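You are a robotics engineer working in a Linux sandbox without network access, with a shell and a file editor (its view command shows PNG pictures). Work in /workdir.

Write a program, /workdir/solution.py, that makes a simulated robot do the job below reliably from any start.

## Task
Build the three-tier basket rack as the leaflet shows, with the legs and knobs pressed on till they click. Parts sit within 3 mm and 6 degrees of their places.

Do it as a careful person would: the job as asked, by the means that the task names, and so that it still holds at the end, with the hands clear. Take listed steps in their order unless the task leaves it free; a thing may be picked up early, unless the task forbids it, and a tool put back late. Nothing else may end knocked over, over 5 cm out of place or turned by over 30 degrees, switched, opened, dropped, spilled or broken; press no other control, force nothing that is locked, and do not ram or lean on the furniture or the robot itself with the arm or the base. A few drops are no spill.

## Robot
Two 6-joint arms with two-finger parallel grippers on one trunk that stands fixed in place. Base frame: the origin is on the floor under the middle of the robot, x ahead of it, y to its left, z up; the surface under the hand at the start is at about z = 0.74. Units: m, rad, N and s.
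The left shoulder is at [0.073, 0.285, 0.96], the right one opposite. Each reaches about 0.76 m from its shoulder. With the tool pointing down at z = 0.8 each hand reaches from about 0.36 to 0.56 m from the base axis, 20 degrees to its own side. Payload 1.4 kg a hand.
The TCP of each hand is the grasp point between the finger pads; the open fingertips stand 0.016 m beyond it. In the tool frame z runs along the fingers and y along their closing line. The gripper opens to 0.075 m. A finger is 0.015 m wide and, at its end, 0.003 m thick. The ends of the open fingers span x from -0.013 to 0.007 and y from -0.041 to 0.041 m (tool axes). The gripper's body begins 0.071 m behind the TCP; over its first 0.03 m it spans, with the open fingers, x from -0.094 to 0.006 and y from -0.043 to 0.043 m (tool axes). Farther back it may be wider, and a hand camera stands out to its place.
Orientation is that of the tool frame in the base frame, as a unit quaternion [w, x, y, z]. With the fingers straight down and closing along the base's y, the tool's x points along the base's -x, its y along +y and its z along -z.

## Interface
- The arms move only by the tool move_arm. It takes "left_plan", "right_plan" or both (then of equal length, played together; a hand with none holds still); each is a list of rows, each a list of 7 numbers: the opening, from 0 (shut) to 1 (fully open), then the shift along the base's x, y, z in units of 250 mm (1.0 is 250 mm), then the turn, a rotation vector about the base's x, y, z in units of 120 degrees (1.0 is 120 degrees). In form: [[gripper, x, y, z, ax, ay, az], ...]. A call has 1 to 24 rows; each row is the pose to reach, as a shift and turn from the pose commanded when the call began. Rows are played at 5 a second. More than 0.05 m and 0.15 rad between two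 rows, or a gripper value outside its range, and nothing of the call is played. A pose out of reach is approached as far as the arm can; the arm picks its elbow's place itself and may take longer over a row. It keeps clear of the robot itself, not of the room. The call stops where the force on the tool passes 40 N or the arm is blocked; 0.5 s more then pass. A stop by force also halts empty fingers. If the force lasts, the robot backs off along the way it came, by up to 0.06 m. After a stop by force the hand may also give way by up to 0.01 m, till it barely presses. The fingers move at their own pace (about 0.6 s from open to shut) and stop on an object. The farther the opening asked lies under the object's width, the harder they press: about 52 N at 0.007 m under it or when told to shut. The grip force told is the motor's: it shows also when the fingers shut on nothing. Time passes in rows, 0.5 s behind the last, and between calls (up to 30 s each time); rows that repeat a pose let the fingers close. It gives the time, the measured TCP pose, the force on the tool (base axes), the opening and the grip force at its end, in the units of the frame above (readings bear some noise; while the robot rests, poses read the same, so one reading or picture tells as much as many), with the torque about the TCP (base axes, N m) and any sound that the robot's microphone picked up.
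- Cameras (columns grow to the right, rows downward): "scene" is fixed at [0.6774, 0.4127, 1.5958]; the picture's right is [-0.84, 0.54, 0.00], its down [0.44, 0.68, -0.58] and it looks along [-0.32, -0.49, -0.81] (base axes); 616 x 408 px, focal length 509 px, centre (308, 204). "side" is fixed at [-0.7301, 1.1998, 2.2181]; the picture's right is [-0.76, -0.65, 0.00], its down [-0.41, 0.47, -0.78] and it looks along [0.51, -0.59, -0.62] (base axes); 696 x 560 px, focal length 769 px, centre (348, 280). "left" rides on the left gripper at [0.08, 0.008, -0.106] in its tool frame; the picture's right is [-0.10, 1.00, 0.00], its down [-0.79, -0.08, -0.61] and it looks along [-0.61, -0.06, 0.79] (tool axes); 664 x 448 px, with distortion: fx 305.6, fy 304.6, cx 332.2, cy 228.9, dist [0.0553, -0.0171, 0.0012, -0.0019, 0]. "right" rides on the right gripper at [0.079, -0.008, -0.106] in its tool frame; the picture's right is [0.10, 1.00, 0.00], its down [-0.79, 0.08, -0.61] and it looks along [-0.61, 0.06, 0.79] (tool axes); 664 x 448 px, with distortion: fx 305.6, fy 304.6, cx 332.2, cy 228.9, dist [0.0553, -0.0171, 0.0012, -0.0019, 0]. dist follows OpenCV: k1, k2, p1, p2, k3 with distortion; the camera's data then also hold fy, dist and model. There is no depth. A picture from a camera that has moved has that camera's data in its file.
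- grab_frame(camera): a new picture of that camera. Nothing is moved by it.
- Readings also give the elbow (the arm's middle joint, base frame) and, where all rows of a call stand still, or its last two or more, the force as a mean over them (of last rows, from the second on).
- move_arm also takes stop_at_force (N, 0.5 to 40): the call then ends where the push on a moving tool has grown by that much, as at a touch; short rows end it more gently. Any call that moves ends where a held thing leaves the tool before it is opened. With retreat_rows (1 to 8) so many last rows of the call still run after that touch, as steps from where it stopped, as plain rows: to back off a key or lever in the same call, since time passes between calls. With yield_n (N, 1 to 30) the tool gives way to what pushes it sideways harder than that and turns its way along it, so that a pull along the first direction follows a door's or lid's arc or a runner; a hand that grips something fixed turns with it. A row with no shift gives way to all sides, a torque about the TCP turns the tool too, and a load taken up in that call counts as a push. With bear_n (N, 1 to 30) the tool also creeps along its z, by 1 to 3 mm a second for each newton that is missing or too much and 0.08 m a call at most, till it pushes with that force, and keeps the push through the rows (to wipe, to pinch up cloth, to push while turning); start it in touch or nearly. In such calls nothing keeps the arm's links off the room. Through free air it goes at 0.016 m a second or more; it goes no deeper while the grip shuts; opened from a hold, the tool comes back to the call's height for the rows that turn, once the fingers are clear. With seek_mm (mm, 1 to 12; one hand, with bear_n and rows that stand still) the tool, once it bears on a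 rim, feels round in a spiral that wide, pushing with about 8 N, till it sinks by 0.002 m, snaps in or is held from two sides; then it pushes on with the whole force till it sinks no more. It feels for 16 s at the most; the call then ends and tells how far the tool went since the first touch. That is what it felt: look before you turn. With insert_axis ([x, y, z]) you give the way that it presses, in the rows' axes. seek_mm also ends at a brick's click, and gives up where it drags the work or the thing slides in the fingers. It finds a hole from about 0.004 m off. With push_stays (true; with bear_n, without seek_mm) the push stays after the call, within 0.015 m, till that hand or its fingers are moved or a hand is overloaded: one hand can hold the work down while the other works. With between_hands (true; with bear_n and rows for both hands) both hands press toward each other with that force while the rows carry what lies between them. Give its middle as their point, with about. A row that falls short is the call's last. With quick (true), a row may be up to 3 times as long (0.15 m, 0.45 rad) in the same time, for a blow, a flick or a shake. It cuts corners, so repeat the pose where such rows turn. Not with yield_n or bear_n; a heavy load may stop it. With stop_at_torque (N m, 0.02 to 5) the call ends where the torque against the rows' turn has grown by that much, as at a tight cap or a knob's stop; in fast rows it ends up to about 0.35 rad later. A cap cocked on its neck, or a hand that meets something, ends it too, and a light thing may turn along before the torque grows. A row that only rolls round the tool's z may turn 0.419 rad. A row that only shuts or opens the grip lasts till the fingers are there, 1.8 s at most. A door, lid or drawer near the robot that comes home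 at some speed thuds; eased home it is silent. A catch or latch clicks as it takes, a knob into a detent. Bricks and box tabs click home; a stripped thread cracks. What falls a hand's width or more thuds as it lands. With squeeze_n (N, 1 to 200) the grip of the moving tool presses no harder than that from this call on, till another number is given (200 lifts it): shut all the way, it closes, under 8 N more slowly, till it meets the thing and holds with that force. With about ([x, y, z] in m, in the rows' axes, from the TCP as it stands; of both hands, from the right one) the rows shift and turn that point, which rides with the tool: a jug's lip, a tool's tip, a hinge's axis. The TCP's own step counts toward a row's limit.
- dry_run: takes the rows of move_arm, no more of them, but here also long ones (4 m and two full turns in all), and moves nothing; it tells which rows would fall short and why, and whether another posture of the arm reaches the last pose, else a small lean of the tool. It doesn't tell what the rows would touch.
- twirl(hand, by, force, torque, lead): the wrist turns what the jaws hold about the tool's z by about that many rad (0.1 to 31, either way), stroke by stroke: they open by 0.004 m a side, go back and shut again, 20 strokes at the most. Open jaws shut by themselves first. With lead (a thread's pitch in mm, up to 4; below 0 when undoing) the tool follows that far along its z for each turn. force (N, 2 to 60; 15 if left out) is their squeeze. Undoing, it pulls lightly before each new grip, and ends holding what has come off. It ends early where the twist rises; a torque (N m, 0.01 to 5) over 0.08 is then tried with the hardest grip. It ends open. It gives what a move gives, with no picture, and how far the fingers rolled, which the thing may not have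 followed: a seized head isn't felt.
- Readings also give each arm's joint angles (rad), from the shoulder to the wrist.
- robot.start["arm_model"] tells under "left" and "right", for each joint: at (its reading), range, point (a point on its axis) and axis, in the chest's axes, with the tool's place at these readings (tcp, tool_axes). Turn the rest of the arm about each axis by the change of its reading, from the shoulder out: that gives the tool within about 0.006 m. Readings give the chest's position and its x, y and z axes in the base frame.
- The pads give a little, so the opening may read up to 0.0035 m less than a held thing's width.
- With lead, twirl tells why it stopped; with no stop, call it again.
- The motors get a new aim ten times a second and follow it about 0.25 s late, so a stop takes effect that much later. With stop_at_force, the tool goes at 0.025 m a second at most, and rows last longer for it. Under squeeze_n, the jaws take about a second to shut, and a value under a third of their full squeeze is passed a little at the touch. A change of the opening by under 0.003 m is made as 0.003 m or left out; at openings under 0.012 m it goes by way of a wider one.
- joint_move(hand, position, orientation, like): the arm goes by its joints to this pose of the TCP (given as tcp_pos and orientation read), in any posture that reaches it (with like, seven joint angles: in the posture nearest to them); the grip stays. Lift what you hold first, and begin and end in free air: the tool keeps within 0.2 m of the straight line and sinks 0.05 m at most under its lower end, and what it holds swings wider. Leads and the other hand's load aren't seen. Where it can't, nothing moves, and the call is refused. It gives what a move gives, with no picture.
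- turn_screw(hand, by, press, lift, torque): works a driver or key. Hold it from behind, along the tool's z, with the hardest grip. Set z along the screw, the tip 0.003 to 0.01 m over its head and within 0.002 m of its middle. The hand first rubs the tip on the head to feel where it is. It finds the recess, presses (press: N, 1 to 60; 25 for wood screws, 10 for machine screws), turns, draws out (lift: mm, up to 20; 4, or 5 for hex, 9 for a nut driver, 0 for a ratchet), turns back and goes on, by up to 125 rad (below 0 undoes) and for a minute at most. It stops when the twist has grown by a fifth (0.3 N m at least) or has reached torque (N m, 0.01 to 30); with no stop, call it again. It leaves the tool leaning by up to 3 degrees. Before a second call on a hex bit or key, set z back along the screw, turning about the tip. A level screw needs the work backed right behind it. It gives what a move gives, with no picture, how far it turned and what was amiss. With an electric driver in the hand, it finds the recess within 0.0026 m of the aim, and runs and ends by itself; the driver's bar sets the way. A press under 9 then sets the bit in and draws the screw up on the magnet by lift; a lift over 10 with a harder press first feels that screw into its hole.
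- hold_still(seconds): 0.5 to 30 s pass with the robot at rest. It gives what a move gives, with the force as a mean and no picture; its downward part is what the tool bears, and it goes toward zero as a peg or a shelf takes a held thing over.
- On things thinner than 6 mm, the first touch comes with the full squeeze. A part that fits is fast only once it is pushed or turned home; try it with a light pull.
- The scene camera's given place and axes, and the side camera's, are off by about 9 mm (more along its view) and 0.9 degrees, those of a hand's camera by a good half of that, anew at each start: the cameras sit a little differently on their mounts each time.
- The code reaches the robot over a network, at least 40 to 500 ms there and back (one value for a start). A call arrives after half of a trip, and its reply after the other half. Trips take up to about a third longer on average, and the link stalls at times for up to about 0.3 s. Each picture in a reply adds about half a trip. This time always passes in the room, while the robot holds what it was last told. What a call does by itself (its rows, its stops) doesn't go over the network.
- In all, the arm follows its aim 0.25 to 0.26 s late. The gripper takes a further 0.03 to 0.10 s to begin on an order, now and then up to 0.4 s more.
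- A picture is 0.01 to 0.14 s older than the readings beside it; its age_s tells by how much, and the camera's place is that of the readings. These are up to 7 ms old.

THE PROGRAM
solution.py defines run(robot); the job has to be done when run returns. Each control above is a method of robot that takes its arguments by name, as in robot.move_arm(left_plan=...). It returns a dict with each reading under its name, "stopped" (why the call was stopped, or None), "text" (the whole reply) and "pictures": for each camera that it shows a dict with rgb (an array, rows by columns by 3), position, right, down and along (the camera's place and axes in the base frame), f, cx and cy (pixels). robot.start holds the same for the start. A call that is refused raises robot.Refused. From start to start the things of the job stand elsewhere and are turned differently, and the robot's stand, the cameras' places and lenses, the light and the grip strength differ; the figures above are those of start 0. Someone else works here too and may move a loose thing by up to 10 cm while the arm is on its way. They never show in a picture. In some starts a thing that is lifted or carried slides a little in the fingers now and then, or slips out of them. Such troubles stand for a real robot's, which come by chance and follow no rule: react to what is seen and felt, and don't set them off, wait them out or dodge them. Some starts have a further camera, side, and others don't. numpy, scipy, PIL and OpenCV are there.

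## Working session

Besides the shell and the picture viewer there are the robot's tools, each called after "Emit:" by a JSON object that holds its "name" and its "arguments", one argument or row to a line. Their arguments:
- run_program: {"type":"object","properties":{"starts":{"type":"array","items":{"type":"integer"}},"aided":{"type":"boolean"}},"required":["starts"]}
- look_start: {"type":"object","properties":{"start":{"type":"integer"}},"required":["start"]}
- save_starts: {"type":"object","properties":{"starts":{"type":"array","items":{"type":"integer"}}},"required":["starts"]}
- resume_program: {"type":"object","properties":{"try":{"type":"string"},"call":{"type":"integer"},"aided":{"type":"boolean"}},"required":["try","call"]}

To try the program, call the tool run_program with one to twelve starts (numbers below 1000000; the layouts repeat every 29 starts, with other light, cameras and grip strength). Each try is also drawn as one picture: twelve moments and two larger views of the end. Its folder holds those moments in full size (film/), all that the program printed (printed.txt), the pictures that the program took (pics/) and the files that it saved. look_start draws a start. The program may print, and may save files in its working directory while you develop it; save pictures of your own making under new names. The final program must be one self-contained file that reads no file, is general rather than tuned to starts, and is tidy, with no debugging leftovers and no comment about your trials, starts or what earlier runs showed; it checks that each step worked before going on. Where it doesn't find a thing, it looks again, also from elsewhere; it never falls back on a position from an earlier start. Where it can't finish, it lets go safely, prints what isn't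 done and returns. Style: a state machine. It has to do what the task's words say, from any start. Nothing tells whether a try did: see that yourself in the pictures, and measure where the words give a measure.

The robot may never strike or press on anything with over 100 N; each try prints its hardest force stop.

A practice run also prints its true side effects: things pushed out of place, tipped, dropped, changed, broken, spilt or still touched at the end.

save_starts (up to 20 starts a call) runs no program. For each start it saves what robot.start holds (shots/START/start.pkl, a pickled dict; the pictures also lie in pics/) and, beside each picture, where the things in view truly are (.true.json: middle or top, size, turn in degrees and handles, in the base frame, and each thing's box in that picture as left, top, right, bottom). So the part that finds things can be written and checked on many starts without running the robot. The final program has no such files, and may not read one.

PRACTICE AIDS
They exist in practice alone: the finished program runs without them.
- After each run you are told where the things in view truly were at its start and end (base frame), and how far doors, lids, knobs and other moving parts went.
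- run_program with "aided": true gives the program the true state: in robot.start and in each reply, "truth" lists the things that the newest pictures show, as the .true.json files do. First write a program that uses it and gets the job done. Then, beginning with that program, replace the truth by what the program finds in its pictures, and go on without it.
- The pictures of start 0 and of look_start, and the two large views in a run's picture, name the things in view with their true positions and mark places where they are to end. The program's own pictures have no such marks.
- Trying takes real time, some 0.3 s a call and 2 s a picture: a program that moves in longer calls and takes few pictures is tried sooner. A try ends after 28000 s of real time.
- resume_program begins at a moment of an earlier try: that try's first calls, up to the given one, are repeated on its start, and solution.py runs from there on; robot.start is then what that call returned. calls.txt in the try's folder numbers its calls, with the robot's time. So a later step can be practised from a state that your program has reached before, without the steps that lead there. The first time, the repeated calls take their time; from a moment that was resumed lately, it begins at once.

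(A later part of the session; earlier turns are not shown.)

```bash
cd /workdir; cat src/m_job.py
```

```text
# ---------------------------------------------------------------- choosing what to do

AWKWARD = 4.3


def footprint_gap(place, points):
    """How far, seen from above, the nearest of the points lies outside a basket at this pose."""
    outside = np.abs(apply(inv(place), points)[:, :2]) - BASKET.shape.high[:2]
    return np.linalg.norm(np.maximum(outside, 0), axis=1).min()


def floor_points(kind):
    """Points that fill a kind of part as seen from above."""
    xs, ys = (np.linspace(low, high, int((high - low) / 0.02) + 2) for low, high in zip(kind.shape.low[:2], kind.shape.high[:2]))
    return np.vstack([kind.skin, [(x, y, kind.shape.middle[2]) for x in xs for y in ys]])


def site_cost(place):
    """How hard it is for the arms to get at all of a rack that stands here."""
    x, y = place[:2, 3]
    return ((x - 0.435) / 0.04) ** 4 + ((y + 0.02) / 0.07) ** 4 + (wrap(yaw_of(place) - 90 * DEG, math.pi) / (14 * DEG)) ** 2


def cheapest(options):
    return min(filter(None, options), key=lambda option: option.cost, default=None)


def first(options):
    return next(filter(None, options), None)


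class Foreman:
    """Chooses the site, the next part and the way to move it."""

    def __init__(self, world, planner, scout):
        self.world, self.planner, self.scout = world, planner, scout
        self.steps = leaflet()
        self.site = self.steps[0][0]
        self.failures, self.stuck, self.reserved, self.waiting = [], [], [], []
        self.costs = {}
        self.area, self.dragged = None, 0

    def open_seats(self):
        return [seat for step in self.steps for seat in step if not seat.part]

    def step(self):
        """The open seats of the first step that has any, the farthest from the robot first."""
        step = first([seat for seat in step if not seat.part] for step in self.steps) or []
        return sorted(step, key=lambda seat: -seat.world()[0, 3])

    def supply(self):
        """The parts that would do for this step."""
        seat = self.step()[0]
        return [part for part in self.scout.sure(seat.kind, seat.colour) if not part.built]

    def loose_parts(self):
        return [part for part in self.world.parts if not part.built and part.kind is not HOLDER]

    def on_site(self):
        """The parts that keep the first basket off the site: they lie there, or it would shut them off for good."""
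        return [part for part in self.loose_parts() if not self.site.part and part.colour != self.site.colour and (
            footprint_gap(self.site.world(), apply(part.world(), floor_points(part.kind))) < 0.012
            or self.stuck.count(part) < 2 and self.effort(part, [self.site]) > self.effort(part) + 4)]

    def choose_site(self):
        """Where both arms can reach all of the rack, with little in the way."""
        green = self.supply()[0]
        others = [(part, apply(part.world(), floor_points(part.kind))) for part in self.world.parts if part is not green]
        needed = [self.ways(part)[3:4] for part in self.loose_parts() if part in self.stuck]

        def cost(place):
            total = site_cost(place)
            for part, points in others:
                room = footprint_gap(place, points)
                if part.kind is HOLDER:
                    total += max(0.1 - room, 0) * 40 + 100 * (room < 0.03)
                else:
                    total += (50 if part in self.stuck else 6 if part.kind is BASKET else 1) * (room < 0.015) + 0.4 * (room < 0.035)
            total += 20 * sum(way.clearance(BASKET.shape, place) < 4 * MM for ways in needed for way in ways)
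            points = apply(place, floor_points(BASKET))
            return total + 30 * (~self.world.bare(points)).mean() + 2000 * max(self.world.near + 0.018 - points[:, 0].min(), 0)

        options = [flat_pose(x, y, TABLE, yaw * DEG) for x in np.arange(0.39, 0.505, 0.01) for y in np.arange(-0.15, 0.11, 0.015)
                   for yaw in (80, 90, 100)]
        self.site.place = min(options, key=cost)
        if self.area is None:
            kit = np.vstack([points for _, points in others] + [apply(place, BASKET.skin) for place in (green.place, self.site.place)])
            self.area = ConvexHull(kit[:, :2]).equations

    def ranked(self, stances, at):
        """The stances at a part or seat, the best first; those like one that has failed are disliked."""
        for stance in stances:
            stance.at = at
            stance.cost += sum(math.exp(-(size_of(gap(stance.tool, failed.tool)) / 0.03) ** 2)
                               for failed in self.failures if failed.arm is stance.arm)
        return sorted(stances, key=lambda stance: stance.cost)

    def takes(self, part, place=None, skip=()):
        place = part.world() if place is None else place
        return self.ranked([stance for arm in self.world.arms for stance in self.planner.stances(
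            arm, part.kind.grasps, place @ part.kind.spins, lift_of(part), [part, *skip])], part)

    def strokes(self, part, skip):
        return self.ranked([stroke for arm in self.world.arms for stroke in self.planner.strokes(arm, part, skip)], part)

    def puts(self, seat, skip, takes=None):
        """The stances at a seat; with takes, only those with their grasps."""
        stances = []
        for arm in self.world.arms:
            grasps = seat.kind.grasps + ([arm.grasp] if arm.held else [])
            if takes is not None:
                grasps = list(dict.fromkeys(take.grasp for take in takes if take.arm is arm))
            grasps = list(filter(seat.admits, grasps))
            if grasps:
                stances += self.planner.stances(arm, grasps, seat.over(0) @ seat.kind.spins, seat.rise, skip, bool(seat.parent),
                                                PRESSES[1] * seat.clicks)
        return self.ranked(stances, seat)

    def ways(self, part, seats=()):
        """The takes of a part, or else the strokes, if no loose part were in the way and these seats were filled."""
        self.world.ghosts, skip = [seat.ghost for seat in seats], self.loose_parts()
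        ways = self.takes(part, skip=skip)
        if part.parent is None and (not ways or ways[0].cost > 4):
            ways = sorted(ways + self.strokes(part, skip), key=lambda way: way.cost)
        self.world.ghosts = []
        return ways

    def effort(self, part, seats=(), shift=np.zeros(3), rank=0):
        """The cost of the best of these ways, or of a lower rank, if the part lay a little aside."""
        place, part.place = part.place, pose(shift) @ part.place
        key = part, (part.world() // 0.004).tobytes(), (self.site.place // 0.01).tobytes(), frozenset(self.open_seats()) - set(seats)
        if key not in self.costs:
            self.costs[key] = sorted(way.cost + 3 * isinstance(way, Stroke) for way in self.ways(part, seats)) + [99] * 4
        part.place = place
        return self.costs[key][rank]

    def efforts(self, part, seats=()):
        """The effort, and for a small part near the rack also what it would be with bad luck."""
        near = part.kind is not BASKET and part.moves < 2 and footprint_gap(self.site.place, part.middle()[None]) < 0.22
        return np.array([self.effort(part, seats)] + [self.effort(part, seats, shift, 3) for shift in ring(0, 0, 0, 0.012, 4) if near])

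    def shut_off(self, part, seats):
        """Whether filling these seats might make a part hard to get."""
        return (self.efforts(part, seats) > np.maximum(self.efforts(part) + 0.8, 2.5)).any()

    def before(self, part):
        """The open seats up to the end of the last step that needs such a part, and the open seats of that step."""
        steps = [[seat for seat in step if not seat.part] for step in self.steps]
        last = max((k for k, step in enumerate(steps) if step and step[0].takes(part)), default=len(steps) - 1)
        return sum(steps[:last + (part.kind is not BASKET)], []), steps[last]

    def urgent(self):
        """The parts that are too far to be gripped or that the rack is about to shut off, the most pressing first."""
        parts = [part for part in self.loose_parts() if part in self.scout.sure(part.kind, part.colour) and (
            (self.efforts(part).max() if self.site.part else self.effort(part)) > 4
            or self.shut_off(part, self.before(part)[0] if part in self.supply() else self.step()))]
        return sorted(parts, key=lambda part: (part in self.supply(), not self.shut_off(part, self.step()), self.effort(part)))

    def rescue(self):
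        """A plan that moves an urgent part, if possible without harm to the others."""
        urgent = self.urgent()
        for part in urgent:
            self.waiting = [other for other in urgent if other is not part]
            plan, self.waiting = self.shift(part), []
            if plan:
                return plan
        return None

    def next_seats(self):
        """The far seats of this step, but for those where a part would be in the way."""
        step = self.step()
        return [seat for seat in step if seat.world()[0, 3] > step[0].world()[0, 3] - 0.06 and not self.on_site()
                and all(way.clearance(seat.kind.shape, seat.world()) > 4 * MM for way in self.reserved)
                and not any(self.shut_off(part, [seat]) for part in self.waiting)]

    def bring(self, takes):
        """The best plan that takes a part straight to one of the next seats."""
        takes = [take for take in takes if take.at in self.supply()]
        skip = [take.at for take in takes[:1] if take.at is take.arm.held or not self.site.part]
        return cheapest(self.planner.connect(seat.kind, takes, self.puts(seat, skip), skip) for seat in self.next_seats() if takes)

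    def deliver(self, takes):
        """The same; but where that is awkward, a plan that lays the part where it can be taken better."""
        plan = self.bring(takes)
        part = plan.take.at if plan else first(take.at for take in takes if take.at in self.supply())
        if not part or part.kind is DIVIDER or not self.next_seats() or plan and (plan.cost < AWKWARD or part.moves > 2):
            return plan
        takes = [take for take in takes if take.at is part]
        return self.set_aside(part, takes, [], self.next_seats(), plan.cost + 2 if plan else 20, np.inf) or plan

    def spots(self, part, rest, teams):
        """Free places for a part on the bench, among the kit and near an arm of each team, with their costs; the best first."""
        centres = np.vstack([RANDOM.uniform([0.26, -0.55], [0.62, 0.5], (1000, 2)), RANDOM.normal(part.middle()[:2], 0.08, (500, 2))])
        places = poses(np.insert(centres, 2, TABLE, 1), turns(RANDOM.uniform(0, 2 * math.pi, len(centres)), 2)) @ rest
        points = floor_points(part.kind) @ np.swapaxes(places[:, :3, :3], 1, 2) + places[:, None, :3, 3]
        points[..., 2] = TABLE + 0.012
        others = cKDTree(np.vstack([apply(other.world(), floor_points(other.kind))[:, :2]
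                                    for other in self.world.standing() if other is not part]))
        ok = self.world.bare(points).all(1) & (points[..., 0].min(1) > self.world.near + 0.025)
        ok &= (others.query(places[:, :2, 3])[0] > 0.016) & (cdist(centres, [arm.foot[:2] for arm in self.world.arms]).min(1) < 0.59)
        tried, spots = [failed.place[:3, 3] for failed in self.failures if isinstance(failed.at, Seat)], []
        for place, own in zip(places[ok], points[ok]):
            room, off_site = others.query(own[:, :2])[0].min() - 0.008, footprint_gap(self.site.world(), own)
            if room < 0.008 or off_site < 0.03 or any(np.linalg.norm(place[:3, 3] - at) < part.shape.radius for at in tried):
                continue
            room, dirty = min(room, self.world.foreign(own).min() - 0.01), ~self.world.clean(own)
            outside = (own[:, :2] @ self.area[:, :2].T + self.area[:, 2]).max(1)
            if room > 0.008 and outside.max() < 0.1 and not (dirty & (outside > 0)).any():
                reach = max(min(np.linalg.norm((place[:3, 3] - arm.foot)[:2]) for arm in arms) for arms in teams if arms)
                spots.append((0.02 / min(room, 0.04) + 0.05 / min(off_site, 0.1) + 2 * off_site + 25 * max(outside.max(), 0)
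                              + ((reach - 0.36) / 0.2) ** 2 + 10 * dirty.mean() ** 0.5, place))
        spots.sort(key=lambda spot: spot[0])
        return (spot for spot in spots if all(way.clearance(part.shape, spot[1]) > 8 * MM for way in self.reserved))

    def set_aside(self, part, takes, filled, seats, least=np.inf, fine=5):
        """A plan, cheaper than least, that lays a part on a free spot. When some seats have been filled, it must be
        possible to take it there; there is a fine unless it can then go straight to one of the other seats."""
        kind, best = part.kind, None
        ghosts = self.world.ghosts = [seat.ghost for seat in filled]
        later = [put for seat in seats for put in self.puts(seat, self.loose_parts() + [part, seat.ghost])]
        self.world.ghosts = []
        rest = min(kind.rests, key=lambda rest: all((rest @ kind.spins @ take.grasp.tool)[:, 2, 2].min() > -0.5 for take in takes))
        for arm in dict.fromkeys(put.arm for put in later):
            for count, (cost, place) in enumerate(self.spots(part, rest, [{take.arm for take in takes}, [arm]])):
                if count > (30 if best else 150) or cost + (3.5 if count < 10 else 5.5) > least:
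                    break
                plan = self.planner.connect(kind, takes, self.puts(Seat(kind, part.colour, place), [part], takes), [part], False)
                if plan and cost + plan.cost < least:
                    self.world.ghosts = ghosts
                    again = self.takes(part, place)
                    self.world.ghosts = []
                    then = self.planner.connect(kind, again, later, [part], False)
                    cost += plan.cost + (3 / len(again) + (then.cost if then else again[0].cost + fine) if again else np.inf)
                    if cost < least:
                        best, least = plan, cost
        log("aside", kind.name, least)
        return best

    def put_down(self, holding):
        """A plan that leaves a held part on the bench anyhow; it falls the last bit if the fingers stand out under it."""
        part, kind = holding.at, holding.at.kind
        rests = kind.rests[:1 if kind is BASKET else None] + [kind.resting(holding.place[:3, :3])]
        for drop, rest in itertools.product((0.0, 6 * MM, 15 * MM), rests):
            for _, place in itertools.islice(self.spots(part, rest, [[holding.arm]]), 60):
                puts = self.puts(Seat(kind, part.colour, place, drop=drop), [part], [holding])
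                if puts:
                    return Plan(holding, puts[0])
        return None

    def blockers(self, way):
        return [part for part in self.loose_parts() if part is not way.at and way.clearance(part.shape, part.world()) < 4 * MM]

    def move(self, part):
        """A plan that takes a part toward its seat if it is due, or else to a better spot."""
        takes = [take for take in self.takes(part) if take.cost < self.effort(part) + 2]
        plan = self.deliver(takes)
        if takes and not plan and part.kind is not DIVIDER and part.moves < 5:
            plan = self.set_aside(part, takes, *self.before(part))
        return plan

    def rake(self, part, leeway):
        """A plan that rakes a far part nearer, with a stroke not much worse than if no loose part were in the way."""
        if part.parent or self.effort(part, rank=3 * (leeway > 1 and part.kind is not BASKET)) < 2.5:
            return None
        least = min([stroke.cost for stroke in self.strokes(part, self.loose_parts())] + [99])
        return first(Plan(stroke) for stroke in self.strokes(part, [part]) if stroke.cost < least + leeway)

    def drags(self, part):
        """The drags that take the rack away from a part that it shuts off, if no loose part were in the way."""
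        baskets = [basket for basket in self.world.parts if basket.built and basket.kind is BASKET]
        here, middle, needed = self.site.place, part.middle()[None], min(self.effort(part), 50) - 1.5
        if not baskets or needed < 2 or footprint_gap(here, middle) > 0.15 or self.dragged > 3:
            return []
        skip = self.loose_parts()
        takes, drags = self.takes(max(baskets, key=lambda basket: basket.middle()[2]), skip=skip), []
        for x, y in itertools.product(np.linspace(max(self.world.near + 0.082, 0.39), 0.5, 3), np.linspace(-0.13, 0.11, 5)):
            shift = np.array([x, y, here[2, 3]]) - here[:3, 3]
            self.site.place = pose(shift) @ here
            if footprint_gap(self.site.place, middle) > footprint_gap(here, middle) + 0.02 and self.effort(part) < needed:
                cost = self.effort(part) + 15 * np.linalg.norm(shift) + site_cost(self.site.place) / 8
                drags += self.planner.drags(takes, shift, cost, skip)[:1]
            self.site.place = here
        return sorted((drag for drag in drags if part not in self.blockers(drag)), key=lambda drag: drag.cost)

    def clear_way(self, ways, depth):
        """A plan that moves a part that is in one of these ways, or else a drag that is free."""
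        best = {}
        for way in ways:
            best.setdefault(tuple(self.blockers(way)), way)
        costs = {key: way.cost + sum(3 if other.kind is BASKET else 1.5 for other in key) for key, way in best.items()}
        for key in sorted(costs, key=costs.get)[:4]:
            if not key and isinstance(best[key], Drag):
                return Plan(best[key])
            if not key and (self.reserved or self.waiting):
                break
            self.reserved.append(best[key])
            plan = first(self.shift(other, depth - 1) for other in key if all(other is not way.at for way in self.reserved))
            self.reserved.pop()
            if plan:
                return plan
        return None

    def shift(self, part, depth=2):
        """A plan that moves a part, or that makes way for that."""
        return (self.move(part) or self.rake(part, 0.8) or depth and self.clear_way(self.ways(part), depth)
                or self.rake(part, 9) or depth == 2 and self.clear_way(self.drags(part), depth))

    def clear_site(self):
        """A plan that takes a part off the site. Where none of them can be moved, another site is chosen."""
        for _ in range(3):
            parts = sorted(self.on_site(), key=lambda part: (part.kind is not BASKET, self.effort(part)))
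            plan = first(self.shift(part) for part in parts)
            if plan or not parts:
                return plan
            self.stuck += parts
            self.choose_site()
        return None

    def plan(self):
        """The next move of a part, or None."""
        supply = sorted(self.supply(), key=self.effort)
        return (self.rescue() or self.clear_site()
                or self.deliver(sorted((take for part in supply for take in self.takes(part)), key=lambda take: take.cost))
                or first(self.shift(part) for part in supply))

    def replan(self, holding, persist):
        """What to do with a part that is in the hand: go on to its seat, or lay it down to take it anew."""
        part, plan = holding.at, self.bring([holding])
        if plan and (part.kind is DIVIDER or persist and part.kind.firm(holding.grasp) and plan.cost < AWKWARD):
            return plan
        return self.set_aside(part, [holding], *self.before(part)) or self.put_down(holding) or plan


# ---------------------------------------------------------------- the state machine

PATIENCE = 15


class Job:
    """Each state is a method that returns the next state."""

    def __init__(self, robot):
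        self.rig = Rig(robot)
        self.world = World(self.rig.arms)
        planner = Planner(self.world)
        self.mover = Mover(self.rig, planner)
        self.scout = Scout(self.rig, self.world, self.mover)
        self.hands = Hands(self.rig, self.world, planner, self.mover, self.scout)
        self.foreman = Foreman(self.world, planner, self.scout)
        self.plan = self.stance = self.trouble = None
        self.mated = False
        self.looks = self.troubles = self.detours = 0

    def run(self, state):
        while state:
            checkpoint(self, state)
            try:
                state = state()
            except Trouble as trouble:
                print(trouble)
                self.trouble, self.troubles = trouble, self.troubles + 1
                state = self.recover if self.troubles < PATIENCE else self.give_up

    def holder(self):
        return next((arm for arm in self.rig.arms if arm.held), None)

    def survey(self):
        self.scout.survey()
        self.looks = 12
        return self.decide

    def search(self):
        log("missing", [(k.name, c) for k, c in self.scout.missing()])
        self.looks -= 1
        self.scout.search()
        return self.decide

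    def decide(self):
        seat, self.stance, self.trouble = first(self.foreman.step()), None, None
        if self.holder():
            self.plan = self.foreman.replan(self.hands.holding(self.holder()), self.troubles % 3 > 0)
            if not self.plan:
                raise Trouble(f"there is no place for the {self.holder().held.kind.name} in the hand")
            describe(self.plan)
            return self.hand_over if self.plan.give else self.put
        if not seat:
            return self.finish
        if self.looks > 0 and self.scout.missing():
            return self.search
        if not self.foreman.supply():
            self.looks = 5
            raise Trouble(f"no {seat.colour} {seat.kind.name} can be found")
        if seat is self.foreman.site and (self.troubles or not self.detours):
            self.foreman.choose_site()
            log("site", self.foreman.site.place[:2, 3], yaw_of(self.foreman.site.place) / DEG)
        self.plan = self.foreman.plan() if self.detours < 2 * PATIENCE else None
        if not self.plan:
            self.scout.doubt(self.foreman.supply()[0])
            self.looks = 4
            raise Trouble(f"there is no way to bring a {seat.colour} {seat.kind.name} to its place")
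        describe(self.plan)
        return self.take if self.plan.put else self.drag if isinstance(self.plan.take, Drag) else self.rake

    def drag(self):
        self.stance = self.plan.take
        self.foreman.dragged += 1
        self.hands.drag(self.stance)
        return self.decide

    def rake(self):
        self.stance, self.looks, self.detours = self.plan.take, max(self.looks, 4), self.detours + 1
        self.hands.rake(self.stance)
        return self.decide

    def take(self):
        self.stance = self.plan.take
        self.hands.take(self.stance)
        return self.hand_over if self.plan.give else self.put

    def hand_over(self):
        self.stance = None
        self.hands.hand_over(self.plan.give, self.plan.receive)
        return self.put

    def put(self):
        self.stance = self.plan.put
        arm, part, seat = self.stance.arm, self.plan.take.at, self.stance.at
        if seat.parent:
            self.hands.mate(self.stance)
            self.stance, self.mated = None, True
            if seat.clicks:
                self.built(seat, part)
            self.hands.let_go(arm)
            return self.check
        self.hands.lay(self.stance)
        self.detours, part.moves = self.detours + 1, part.moves + 1
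        if seat is self.foreman.site:
            seat.place = BASKET.level(part.place, seat.place)
            self.built(seat, part)
        return self.decide

    def check(self):
        """A part that clicked is home; any other must be seen on its seat."""
        arm, part, seat = self.plan.put.arm, self.plan.take.at, self.plan.put.at
        for attempt in range(3 * (not seat.part)):
            if attempt or self.trouble:
                self.scout.face(arm, seat.ghost)
            seated = self.hands.check(arm, part, seat)
            if seated:
                self.built(seat, part)
            if seated is not None:
                break
        self.mated = False
        if not seat.part:
            self.foreman.failures.append(self.plan.put)
            if seated is None:
                self.scout.forget(part)
            raise Trouble(f"the {seat.kind.name} isn't on its seat")
        return self.decide

    def built(self, seat, part):
        seat.part, part.built, part.parent, part.place = part, True, seat, np.eye(4)
        self.troubles = self.detours = 0
        self.foreman.failures = [stance for stance in self.foreman.failures if stance.at in self.foreman.loose_parts()]

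    def recover(self):
        trouble, self.looks = self.trouble, max(self.looks, 8)
        if not self.world.parts:
            return self.survey
        if isinstance(trouble, Slipped):
            self.scout.forget(trouble.thing)
            self.mover.glide(trouble.arm, raised(trouble.arm.node.place, 0.03))
        elif isinstance(trouble, Lost):
            self.mover.glide(trouble.arm, raised(trouble.arm.node.place, 0.03))
            self.mover.park(trouble.arm)
            self.scout.refind(trouble.thing)
        elif self.stance:
            self.foreman.failures.append(self.stance)
            if isinstance(trouble, Stopped) and self.stance.at in self.foreman.loose_parts() and not self.holder():
                self.scout.doubt(self.stance.at)
        return self.check if self.mated else self.decide

    def give_up(self):
        """Lay down what is held, if there is a place for it."""
        plan = self.holder() and self.foreman.put_down(self.hands.holding(self.holder()))
        try:
            if plan:
                self.hands.lay(plan.put)
        except Trouble as trouble:
            print(trouble)
        return self.finish

    def finish(self):
        for arm in self.rig.arms:
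            try:
                if arm.held:
                    self.world.remove(arm.held)
                    self.hands.let_go(arm)
                self.mover.park(arm)
            except Trouble as trouble:
                print(trouble)
        undone = [f"{seat.colour} {seat.kind.name}" for seat in self.foreman.open_seats()]
        print("Not done: " + ", ".join(undone) if undone else "The rack is built.")


def run(robot):
    job = Job(robot)
    job.run(job.survey)
```

```bash
cd /workdir; cat src/i_plan.py src/h_world.py
```

```text
# ---------------------------------------------------------------- planning

STANDOFF = 0.045
CAMERA = np.array([0.08, 0, -0.106])
RANDOM = np.random.default_rng(1)


class Stance:
    """An arm with a grasp on a part: the part's pose, the arm's angles, how much this is disliked, the part or seat
    that it is at, angles that it passes on its way in and out, and points that what it moves will pass."""

    def __init__(self, arm, grasp, place, q, cost, sweep=()):
        self.arm, self.grasp, self.place, self.q, self.cost = arm, grasp, place, q, cost
        self.tool = place @ grasp.tool
        self.at, self.sweep, self.swept = None, np.array([q, *sweep]), NO_LOAD

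    def balls(self):
        centres, radii = self.arm.balls(self.sweep, self.grasp.opening)
        return np.vstack([*centres, self.swept]), np.append(np.tile(radii, len(centres)), np.zeros(len(self.swept)))

    def clearance(self, shape, place):
        centres, radii = self.balls()
        return (shape.distance(apply(inv(place), centres)) - radii).min()


class Stroke(Stance):
    """The shut fingers come down on the far side of a part and rake it nearer. The tool goes through four poses."""

    def __init__(self, arm, part, tools, sweep, cost):
        super().__init__(arm, Grasp(inv(part.world()) @ tools[1], 0, 0), part.world(), sweep[1], cost, sweep)
        self.tools = tools
        self.swept = apply(pose(tools[2, :3, 3] - tools[1, :3, 3] + 5 * MM * EZ) @ part.world(), part.kind.skin)


class Drag(Stance):
    """The fingers pinch a wall of the rack's top basket and slide the whole rack over the bench."""

    def __init__(self, take, shift, end, cost):
        super().__init__(take.arm, take.grasp, take.place, take.q, take.cost + cost, [*take.sweep, end])
        self.at, self.shift = take.at, shift
        rim = apply(take.at.chain()[-1].world(), BASKET.skin * [1.04, 1.06, 0]) + 0.01 * EZ
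        self.swept = np.vstack([rim + share * shift for share in np.linspace(0.25, 1, 7)])


class Plan:
    """How a part gets to a goal: taken up, perhaps given to the other hand and received there, and put in place.
    A plan with no put is a stroke or a drag."""

    def __init__(self, take, put=None, give=None, receive=None):
        self.take, self.put, self.give, self.receive = take, put, give, receive
        self.cost = take.cost + (put.cost if put else 0) + (1.5 + give.cost + receive.cost if give else 0)


def backed(tools, distance):
    return tools @ pose(-distance * EZ)


def raised(tools, height):
    return pose(height * EZ) @ tools


def strain(q, slack):
    """How much a posture is disliked."""
    return 0.04 / np.maximum(slack, 0.02) + 0.15 * q[..., 4] ** 2 + 0.04 * q[..., 5] ** 2


class Planner:
    def __init__(self, world):
        self.world = world
        self.pairs = {}

    def stances(self, arm, grasps, places, rise, skip, mating=False, press=0.0):
        """For each grasp that the arm can take on a part, and raise it with, the best stance. The places are poses of
        the part that look alike. When mating, the camera must see under the part; press is a force to be exerted."""
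        tools = places[None] @ np.array([grasp.tool for grasp in grasps])[:, None]
        which, spin = np.nonzero(tools[..., 2, 2] < -0.45)
        tools = tools[which, spin]
        q, slack = arm.solve(tools)
        ok = slack > 0.1
        which, spin, tools, q, slack = (a[ok] for a in (which, spin, tools, q, slack))
        up, up_slack = arm.solve(raised(tools, rise))
        back, back_slack = arm.solve(backed(tools, STANDOFF))
        slack = np.minimum(slack, np.minimum(up_slack, back_slack) + 0.06)
        if press:
            slack = np.minimum(slack, arm.slack(q + arm.pushing(q, places[0, :3, 3], -press * EZ)) + 0.1)
        cost = strain(q, slack) + 1.5 * (1 + tools[:, 2, 2]) + np.array([grasp.cost for grasp in grasps])[which]
        if mating:
            sight = unit(tools[:, :3, 3] + tools[:, :3, :3] @ CAMERA - tools[:, :3, 3] + 0.04 * EZ)
            cost += np.maximum(sight[:, 2] - 0.8, 0) * 8 + np.maximum(0.4 - slack, 0) * 4 + np.maximum(0.55 - q[:, 2], 0) * 6
        order = [k for k in np.argsort(cost) if slack[k] > 0.1]
        queues, best = {}, {}
        for k in order:
            queues.setdefault(which[k], []).append(k)
        parked = arm.other.balls(arm.other.parking, OPEN)
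        apart, shut = np.array([(grasp.opening, grasp.width) for grasp in grasps]).T
        for rank in (0, 1, 3, 6, 10):
            chosen = np.array([queue[rank] for j, queue in queues.items()
                               if len(queue) > rank and (j not in best or cost[queue[rank]] + 0.15 < best[j].cost)], int)
            room = np.full(len(chosen), 0.02)
            for angles, openings, spare in ((q, apart, 0), ((2 * q + back) / 3, apart, MM), (back, apart, 6 * MM), (up, apart, MM),
                                            (q, shut, -MM)):
                ok = room > 1.5 * MM
                if ok.any():
                    balls = arm.balls(angles[chosen[ok]], openings[which[chosen[ok]]])
                    room[ok] = np.minimum(room[ok], self.world.room(*balls, skip, parked, 0.02 + spare) - spare)
            for k, clear in zip(chosen, room):
                total = cost[k] + 1.2 * MM / max(clear, MM) - 0.03
                if clear > 1.5 * MM and total < (best[which[k]].cost if which[k] in best else np.inf):
                    best[which[k]] = Stance(arm, grasps[which[k]], places[spin[k]], q[k], total, (back[k], up[k]))
        return sorted(best.values(), key=lambda stance: stance.cost)

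    def strokes(self, arm, part, skip):
        """The strokes with which an arm can rake a part toward its foot. A leg that points at the arm, with its far end
        about out of reach, may be pushed round by its near end."""
        middle = part.middle() * [1, 1, 0]
        outward = (middle - arm.foot) * [1, 1, 0]
        found, along = self.strokes_from(arm, part, middle, unit(outward), skip), part.world()[:3, 2]
        if part.kind is LEG and abs(along @ unit(outward)) > 0.85 and np.linalg.norm(outward) > 0.685:
            along = along * np.sign(along @ outward)
            for side in (-1, 1):
                for stroke in self.strokes_from(arm, part, middle - 0.018 * along, side * cross(EZ, along), skip):
                    stroke.cost += 1.5 + 0.3 * (side * middle[1] < 0)
                    found.append(stroke)
        return found

    def strokes_from(self, arm, part, point, outward, skip):
        """The strokes that come from a direction and cross a part at a point. Fingers that lie flat can only roll a round
        part, and must stop before their tips have passed its top."""
        top, line = apply(part.world(), part.shape.corners)[:, 2].max(), np.arange(-part.shape.radius, part.shape.radius, MM)
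        depths = part.shape.distance(apply(inv(part.world()), point + (top - 3 * MM) * EZ + line[:, None] * outward))
        ridge = line[depths < max(depths.min(), 0) + MM]
        hollows = [at for at in ridge[0] + [0.012, 0.025, 0.05] if at < ridge[-1] and np.interp(at, line, depths) > 5 * MM]
        beyond, tilt, roll, pull, dip = (grid.ravel() for grid in np.meshgrid(
            hollows + list(ridge[-1] + np.array([2, 5, 9, 13, 18]) * MM), np.arange(20, 67, 3) * DEG,
            np.array([-100, -90, -70, -35, 0, 35, 70, 90, 100]) * DEG, [0.06, 0.035, 0.016], [0.025, 0.008]))
        azimuth = math.atan2(*(point - arm.foot)[1::-1])
        axes = turns(azimuth, 2) @ turns(math.pi - tilt, 1) @ turns(roll, 2)
        bottoms = gripper_balls(poses(np.zeros(3), axes), 0.0)[..., 2] - HAND[:, 3]
        low = np.maximum(top - dip, TABLE + 4 * MM)
        points = point + beyond[:, None] * outward - 14 * MM * axes[..., 2] * [1, 1, 0]
        points[:, 2] = low - bottoms[:, HAND[:, 2] > 0].min(1)
        lift, back = (top + 0.015 - low)[:, None] * EZ, pull[:, None] * outward
        tools = poses(np.stack([points + lift, points, points - back, points - back + lift], 1), axes[:, None])
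        q, slack = arm.solve(tools)
        ok = (slack.min(1) > 0.04) & (points[:, 2] + bottoms[:, HAND[:, 2] < -0.025].min(1) > np.maximum(low - 6 * MM, TABLE + 7 * MM))
        if ridge[-1] - ridge[0] < 0.025:
            ok &= (tilt < 52 * DEG) | (pull < 2 * (beyond - ridge.mean()) - 6 * MM)
        ok &= (tilt > 52 * DEG) | (pull > 0.03) & (dip > 0.02)
        cost = (4.5 + 1.5 * tilt + 20 * np.minimum(beyond.max() - beyond, 0.03) - 25 * pull - 20 * dip
                + 0.3 * strain(q[:, 1], slack.min(1)))
        order = [k for k in np.argsort(cost) if ok[k]]
        parked, found = arm.other.balls(arm.other.parking, OPEN), []
        rack = ([body for body in self.world.parts if body.built] + self.world.ghosts)[:1]
        for k in order[:20] + order[20::len(order) // 30 + 1]:
            stroke = Stroke(arm, part, tools[k], q[k], cost[k])
            if (all(body.shape.distance(apply(inv(body.world()), stroke.swept)).min() > 0.025 for body in rack)
                    and self.world.room(*stroke.balls(), skip, parked) > 2 * MM):
                found.append(stroke)
        return found

    def drags(self, takes, shift, cost, skip):
        """The drags by this shift that start with one of these takes of the rack's top basket."""
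        drags, skip = [], skip + [part for part in self.world.parts if part.built]
        for take in takes[:12]:
            q, slack = take.arm.solve(pose(shift) @ np.array([take.tool, backed(take.tool, STANDOFF)]))
            drag = Drag(take, shift, q[0], cost + strain(q, slack).max())
            if slack.min() > 0.1 and self.world.room(*drag.balls(), skip) > 2 * MM:
                drags.append(drag)
        return sorted(drags, key=lambda drag: drag.cost)

    def connect(self, kind, takes, puts, skip, passing=True):
        """The best plan from any of the takes to any of the puts."""
        direct = [Plan(take, put) for take in takes for put in puts if take.grasp is put.grasp and take.arm is put.arm]
        best = min(direct, key=lambda plan: plan.cost, default=None)
        for arm in self.world.arms if passing else ():
            gives = [take for take in takes if take.arm is arm][:45]
            receives = [put for put in puts if put.arm is not arm][:30]
            if gives and receives:
                best = self.hand_over(kind, gives, receives, skip, best)
        return best

    def meetings(self, kind, first, second):
        """The poses, in the first hand's axes, at which a second hand can take a part from it, and how tight they are."""
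        if (first, second) not in self.pairs:
            tools = inv(first.tool) @ kind.spins[::3 if kind.fold > 2 else 1] @ second.tool
            room = np.full(len(tools), FAR)
            for giver_back, opening, taker_back in ((0, first.opening, 0), (0, first.width, 0.015), (0.015, first.opening, 0)):
                ok = room > 3 * MM
                if ok.any():
                    giver = gripper_balls(pose(-giver_back * EZ), opening)
                    taker = gripper_balls(backed(tools[ok], taker_back), second.opening)
                    gaps = ball_room(taker.reshape(-1, 3), giver, HAND[:, 3]).reshape(ok.sum(), -1) - HAND[:, 3]
                    room[ok] = np.minimum(room[ok], gaps.min(1))
            self.pairs[first, second] = [(tool, 4 * MM / clear) for tool, clear in zip(tools, room) if clear > 3 * MM]
        return self.pairs[first, second]

    def offers(self, arm, skip):
        """Tool poses at which an arm may hold something out to the other one, with their angles and costs."""
        n = 2500
        points = RANDOM.uniform([0.27, -0.2, 0.83], [0.46, 0.2, 1.08], (n, 3))
        azimuth = np.arctan2(points[:, 1] - arm.foot[1], points[:, 0] - arm.foot[0])
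        tilt, swing, roll = RANDOM.uniform([-10, -50, -105], [85, 50, 105], (n, 3)).T * DEG
        tools = poses(points, turns(azimuth, 2) @ turns(math.pi - tilt, 1) @ turns(swing, 0) @ turns(roll, 2))
        q, slack = arm.solve(tools)
        slack = np.minimum(slack, arm.solve(backed(tools, STANDOFF))[1] + 0.06)
        cost = strain(q, slack) + 4 * (points[:, 2] - 0.83) + 8 * np.maximum(0.33 - points[:, 0], 0)
        for body in self.world.standing():
            if body.kind is BASKET and body not in skip:
                local = np.abs(apply(inv(body.world()), points))
                cost += 0.7 * ((local[:, 0] < 0.125) & (local[:, 1] < 0.095))
        best = [k for k in np.argsort(cost) if slack[k] > 0.15][:1200]
        ok = self.world.room(*arm.balls(q[best], 0.04), skip) > 0.025
        return tools[best][ok], q[best][ok], cost[best][ok]

    def hand_over(self, kind, takes, puts, skip, best):
        """A plan by way of the other hand, if there is one that beats the best so far."""
        giver, taker = takes[0].arm, puts[0].arm
        pairs = sorted(((take, put) for take in takes for put in puts), key=lambda pair: pair[0].cost + pair[1].cost)
        offers, budget = None, 500
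        for take, put in pairs:
            base = take.cost + put.cost + 1.5
            if budget < 0 or (best and base + 1.2 > best.cost):
                break
            for relative, tightness in self.meetings(kind, take.grasp, put.grasp):
                tools, qs, costs = offers = offers or self.offers(giver, skip)
                budget -= 4 if best else 1
                likely = np.flatnonzero(tools[:, 2, :3] @ relative[:3, 2] < 0.1)
                q, slack = taker.solve(tools[likely] @ relative)
                back, back_slack = taker.solve(backed(tools[likely] @ relative, STANDOFF))
                slack = np.minimum(slack, back_slack + 0.06)
                extra = strain(q, slack) + tightness
                total = np.where(slack > 0.15, base + costs[likely] + extra, np.inf)
                for k in np.argsort(total)[:3]:
                    if total[k] >= (best.cost if best else np.inf):
                        break
                    place = tools[likely[k]] @ inv(take.grasp.tool)
                    holding = giver.balls(qs[likely[k]], take.grasp.width, apply(inv(take.grasp.tool), kind.skin))
                    coming = taker.balls(np.array([q[k], back[k]]), put.grasp.opening)
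                    bare = giver.balls(qs[likely[k]], take.grasp.width)
                    if (self.world.room(*holding, skip) > 0.025 and self.world.room(*coming, skip).min() > 0.02
                            and self.world.room(*coming, skip, bare).min() > 3 * MM):
                        received = tools[likely[k]] @ relative @ inv(put.grasp.tool)
                        best = Plan(take, put, Stance(giver, take.grasp, place, qs[likely[k]], costs[likely[k]]),
                                    Stance(taker, put.grasp, received, q[k], extra[k]))
                        break
        return best

    def lifted(self, arm, q, height):
        """Angles that hold the tool higher, and nearer to the arm's foot if they must."""
        tool = arm.tool(q)
        inward = unit((arm.foot - tool[:3, 3]) * [1, 1, 0])
        for pull in (0, 0.25, 0.5, 1):
            angles, slack = arm.solve(pose(height * (EZ + pull * inward)) @ tool)
            if slack > 0.04:
                return angles
        return q - [0, 2 * height, 0, 0, 0, 0]

    def route(self, arm, goal, opening, skip=(), margin=0.02):
        """Angles that lead the arm and its load to the goal with room to spare, or None."""
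        start, load = arm.q, arm.load()
        other = arm.other.balls(arm.other.q, arm.other.opening, arm.other.load())
        tips, radii = arm.balls(np.array([start, goal]), opening, load)
        ends = self.world.room(tips, radii, skip, other) - 1.5 * MM

        def clear(corners):
            centres = arm.balls(spaced(corners, 0.03), opening, load)[0]
            gone, left = (np.linalg.norm(centres[:, :8] - tip[:8], axis=2).max(1) for tip in tips)
            needed = np.minimum(margin, np.minimum(ends[0] + 0.15 * gone, ends[1] + 0.15 * left))
            return (self.world.room(centres, radii, skip, other) >= needed).all()

        def exits(q):
            return ([[]] + [[self.lifted(arm, q, height)] for height in (0.04, 0.08, 0.14, 0.22)]
                    + [[self.lifted(arm, q, 0.03), self.lifted(arm, q, height)] for height in (0.1, 0.2)]
                    + [[angles] for angles, slack in zip(*arm.solve(np.array([backed(arm.tool(q), d) for d in (0.05, 0.1)])))
                       if slack > 0.04])

        outs = [[start] + way for way in exits(start) if not way or clear([start] + way)]
        ins = [way[::-1] + [goal] for way in exits(goal) if not way or clear(way[::-1] + [goal])]
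        options = sorted((a + b for a in outs for b in ins), key=length_of)
        for corners in options[:30]:
            if clear(corners):
                return corners
        return self.wander(arm, outs, ins, clear) or (self.route(arm, goal, opening, skip, 0.008) if margin > 0.01 else None)

    @staticmethod
    def wander(arm, outs, ins, clear):
        """Grow ways at random from both ends of a route till two of them meet, and cut the corners that aren't needed."""
        ends = np.array([outs[0][0], ins[0][-1], arm.parking])
        low = np.maximum(ends.min(0) - [0.4, 0.6, 0.3, 0.6, 0.4, 0.4], arm.limits[:, 0] + 0.1)
        high = np.minimum(ends.max(0) + 0.4, arm.limits[:, 1] - 0.1)
        trees = [list(outs), [way[::-1] for way in ins]]
        for turn in range(300):
            aim, reached = RANDOM.uniform(low, high), []
            for tree in trees[::(-1) ** turn]:
                way = min(tree, key=lambda way: length_of([way[-1], aim]))
                if not reached:
                    aim = way[-1] + (aim - way[-1]) * min(RANDOM.uniform(0.08, 0.6) / length_of([way[-1], aim]), 1)
                if abs(aim[4]) > 1.25 or aim[2] < 0.3 or not clear([way[-1], aim]):
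                    break
                reached.append(way + [aim])
                tree.append(reached[-1])
            if len(reached) == 2:
                corners = trees[0][-1] + trees[1][-1][-2::-1]
                for k in range(len(corners) - 2, 0, -1):
                    if clear([corners[k - 1], corners[k + 1]]):
                        del corners[k]
                return corners
        return None


LEVERS = np.array([1.0, 1.0, 0.8, 0.55, 0.45, 0.35])


def length_of(corners):
    return np.linalg.norm(np.diff(corners, axis=0) * LEVERS, axis=1).sum()


def spaced(corners, step):
    """Angles along a path of corners, at most a step apart."""
    path = [np.asarray(corners[0])]
    for a, b in zip(corners, corners[1:]):
        n = int(length_of([a, b]) / step) + 1
        path += [a + (b - a) * (k + 1) / n for k in range(n)]


# ---------------------------------------------------------------- what is known of the bench

CELL = 0.01
CELLS = np.stack(np.meshgrid(*(np.arange(low, high + CELL / 2, CELL) for low, high in zip(BENCH_LOW, BENCH_HIGH)),
                             TABLE + CELL * np.arange(19), indexing="ij"), -1)
FAR = 0.04
WALL = 0.015


class World:
    """The parts found so far, the bench's near and right edges (a wall stands just beyond the right one), and the space
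    over the bench that no camera has yet seen to be empty."""

    def __init__(self, arms):
        self.arms = arms
        self.parts, self.ghosts = [], []
        self.unknown = np.ones(CELLS.shape[:3], bool)
        self.cleanness = np.zeros(CELLS.shape[:2])
        self.near, self.right = 0.385, -0.48
        self.field = None

    def bodies(self):
        return [body for part in self.parts for body in [part] + part.contents]

    def standing(self):
        """The bodies that no hand holds."""
        return [body for body in self.bodies() if all(body is not arm.held for arm in self.arms)]

    def remove(self, part):
        for group in [self.parts] + [other.contents for other in self.parts]:
            if part in group:
                group.remove(part)

    def carve(self, view):
        """Whatever lies between the camera and the bench or a known part is empty."""
        bench, known = (view.likeness("bench") > 0).astype(np.uint8), np.zeros(view.open.shape, np.uint8)
        for body in self.standing():
            if body.middle()[2] < TABLE + 0.06:
                known |= cv2.dilate(view.silhouette(body.shape, body.world()), disc(3))
        plain = cv2.morphologyEx(bench | (view.likeness("yellow") > 0), cv2.MORPH_OPEN, disc(2))
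        _, labels, stats, _ = cv2.connectedComponentsWithStats(plain | known)
        light = np.bincount(labels.ravel(), view.channels()[0].ravel()) / np.maximum(stats[:, 4], 1)
        plain &= ((stats[:, 4] > 0.05 * plain.size) | (light > -0.12))[labels]  # a dim island is the side of something else
        plain = cv2.morphologyEx(plain | known, cv2.MORPH_CLOSE, disc(4))
        ok, at, _ = self.steeply_seen(view, CELLS[self.unknown])
        ok[ok] = plain[at] > 0
        self.unknown[self.unknown] = ~ok
        self.field = None
        ok, at, ranges = self.steeply_seen(view, CELLS[:, :, 0])
        to_dirt = cv2.distanceTransform(bench | known | (view.open == 0), cv2.DIST_L2, 3)[at] * ranges / view.focus[0]
        votes = np.where(to_dirt < 0.7 * CELL, -1.5, np.where(known[at], 0.2, 1)) * np.minimum(0.35 / ranges, 1) ** 2
        self.cleanness[ok] = np.clip(self.cleanness[ok] + votes, -1, 1.4)
        top = ndimage.binary_opening(~self.unknown[:, :, 0] & (self.cleanness > 0), np.ones((3, 3)))
        self.near = min([0.385] + list(CELLS[top.sum(1) > 14, 0, 0, 0] - CELL))
        self.right = min([-0.48] + list(CELLS[0, top.sum(0) > 6, 0, 1] - CELL))

    @staticmethod
    def steeply_seen(view, points):
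        """Which points a picture shows from above, and their pixels and ranges."""
        eye = view.world()[:3, 3]
        pixels, ok = view.shown(apply(inv(view.world()), points))
        ranges = np.linalg.norm(points - eye, axis=-1)
        ok &= eye[2] - points[..., 2] > 0.35 * ranges
        return ok, tuple(pixels[ok].round().astype(int).T[::-1]), ranges[ok]

    def foreign(self, points):
        """How far points lie from anything unknown that stands on the bench."""
        if self.field is None:
            solid = np.logical_and.accumulate(self.unknown, 2)
            solid[..., :2] &= solid[..., 2:3]
            solid = ndimage.binary_opening(solid, np.ones((2, 2, 1)))
            solid[(CELLS[..., 0] < self.near + 0.025) | (CELLS[..., 1] < self.right + 0.025)] = False
            padded = np.pad(solid, ((10, 10), (10, 10), (0, 10)))
            self.field = (ndimage.distance_transform_edt(~padded) - ndimage.distance_transform_edt(padded)) * CELL
        index = (points - CELLS[0, 0, 0]) / CELL + [10, 10, 0]
        return ndimage.map_coordinates(self.field, index.T, order=1, mode="nearest") - 0.4 * CELL

    @staticmethod
    def under(points):
        """The index of the bench's cell under each point."""
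        index = np.clip(((points[..., :2] - BENCH_LOW) / CELL).round().astype(int), 0, np.array(CELLS.shape[:2]) - 1)
        return index[..., 0], index[..., 1]

    def bare(self, points):
        """Whether the bench has been seen under each point."""
        return ~self.unknown[:, :, 0][self.under(points)]

    def clean(self, points):
        """Whether not even a thin thing, such as a cable, lies under each point."""
        return self.cleanness[self.under(points)] > 0

    def room(self, centres, radii, skip=(), other=None, far=FAR):
        """For each set of balls, how far it is from touching anything or the other balls, up to far."""
        sets = centres.reshape(-1, len(radii), 3)
        rooms = np.minimum((np.minimum(sets[..., 2] - TABLE, sets[..., 1] - self.right + WALL) - radii).min(1), far)
        clear = rooms > -5 * MM
        if clear.any():
            points, sizes = sets[clear].reshape(-1, 3), np.tile(radii, clear.sum())
            room = np.minimum(self.foreign(points) - sizes, np.repeat(rooms[clear], len(radii)))
            lows, highs = (np.ascontiguousarray(points.T) + sign * (sizes + np.maximum(room, 0)) for sign in (-1, 1))
            near = (lows[0] < TRUNK.high[0] + 5 * MM) & (sizes < 0.053)
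            room[near] = np.minimum(room[near], TRUNK.distance(points[near]) - sizes[near] - 5 * MM)
            for body in self.standing() + self.ghosts:
                if body not in skip:
                    place = body.world()
                    middle, half = apply(place, body.shape.middle), np.abs(place[:3, :3]) @ (body.shape.high - body.shape.low) / 2
                    near = np.flatnonzero(((lows < (middle + half)[:, None]) & (highs > (middle - half)[:, None])).all(0))
                    if len(near):
                        room[near] = np.minimum(room[near], body.shape.distance(apply(inv(place), points[near])) - sizes[near])
            if other:
                room = np.minimum(room, ball_room(points, *other, far + radii.max()) - sizes)
            rooms[clear] = room.reshape(-1, len(radii)).min(1)
        return rooms.reshape(centres.shape[:-2])


def ball_room(points, centres, radii, far=0.1):
    """How far each point lies outside all of these balls, up to far."""
    room, reach = np.full(len(points), far), far + radii[:, None]
    near = np.arange(len(points))
    for axis, (low, high) in enumerate(zip((centres - reach).min(0), (centres + reach).max(0))):
        near = near[(points[near, axis] > low) & (points[near, axis] < high)]
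    for chunk in np.array_split(near, len(near) // 4000 + 1):
        room[chunk] = np.minimum((cdist(points[chunk], centres) - radii).min(1), far)
    return room
```

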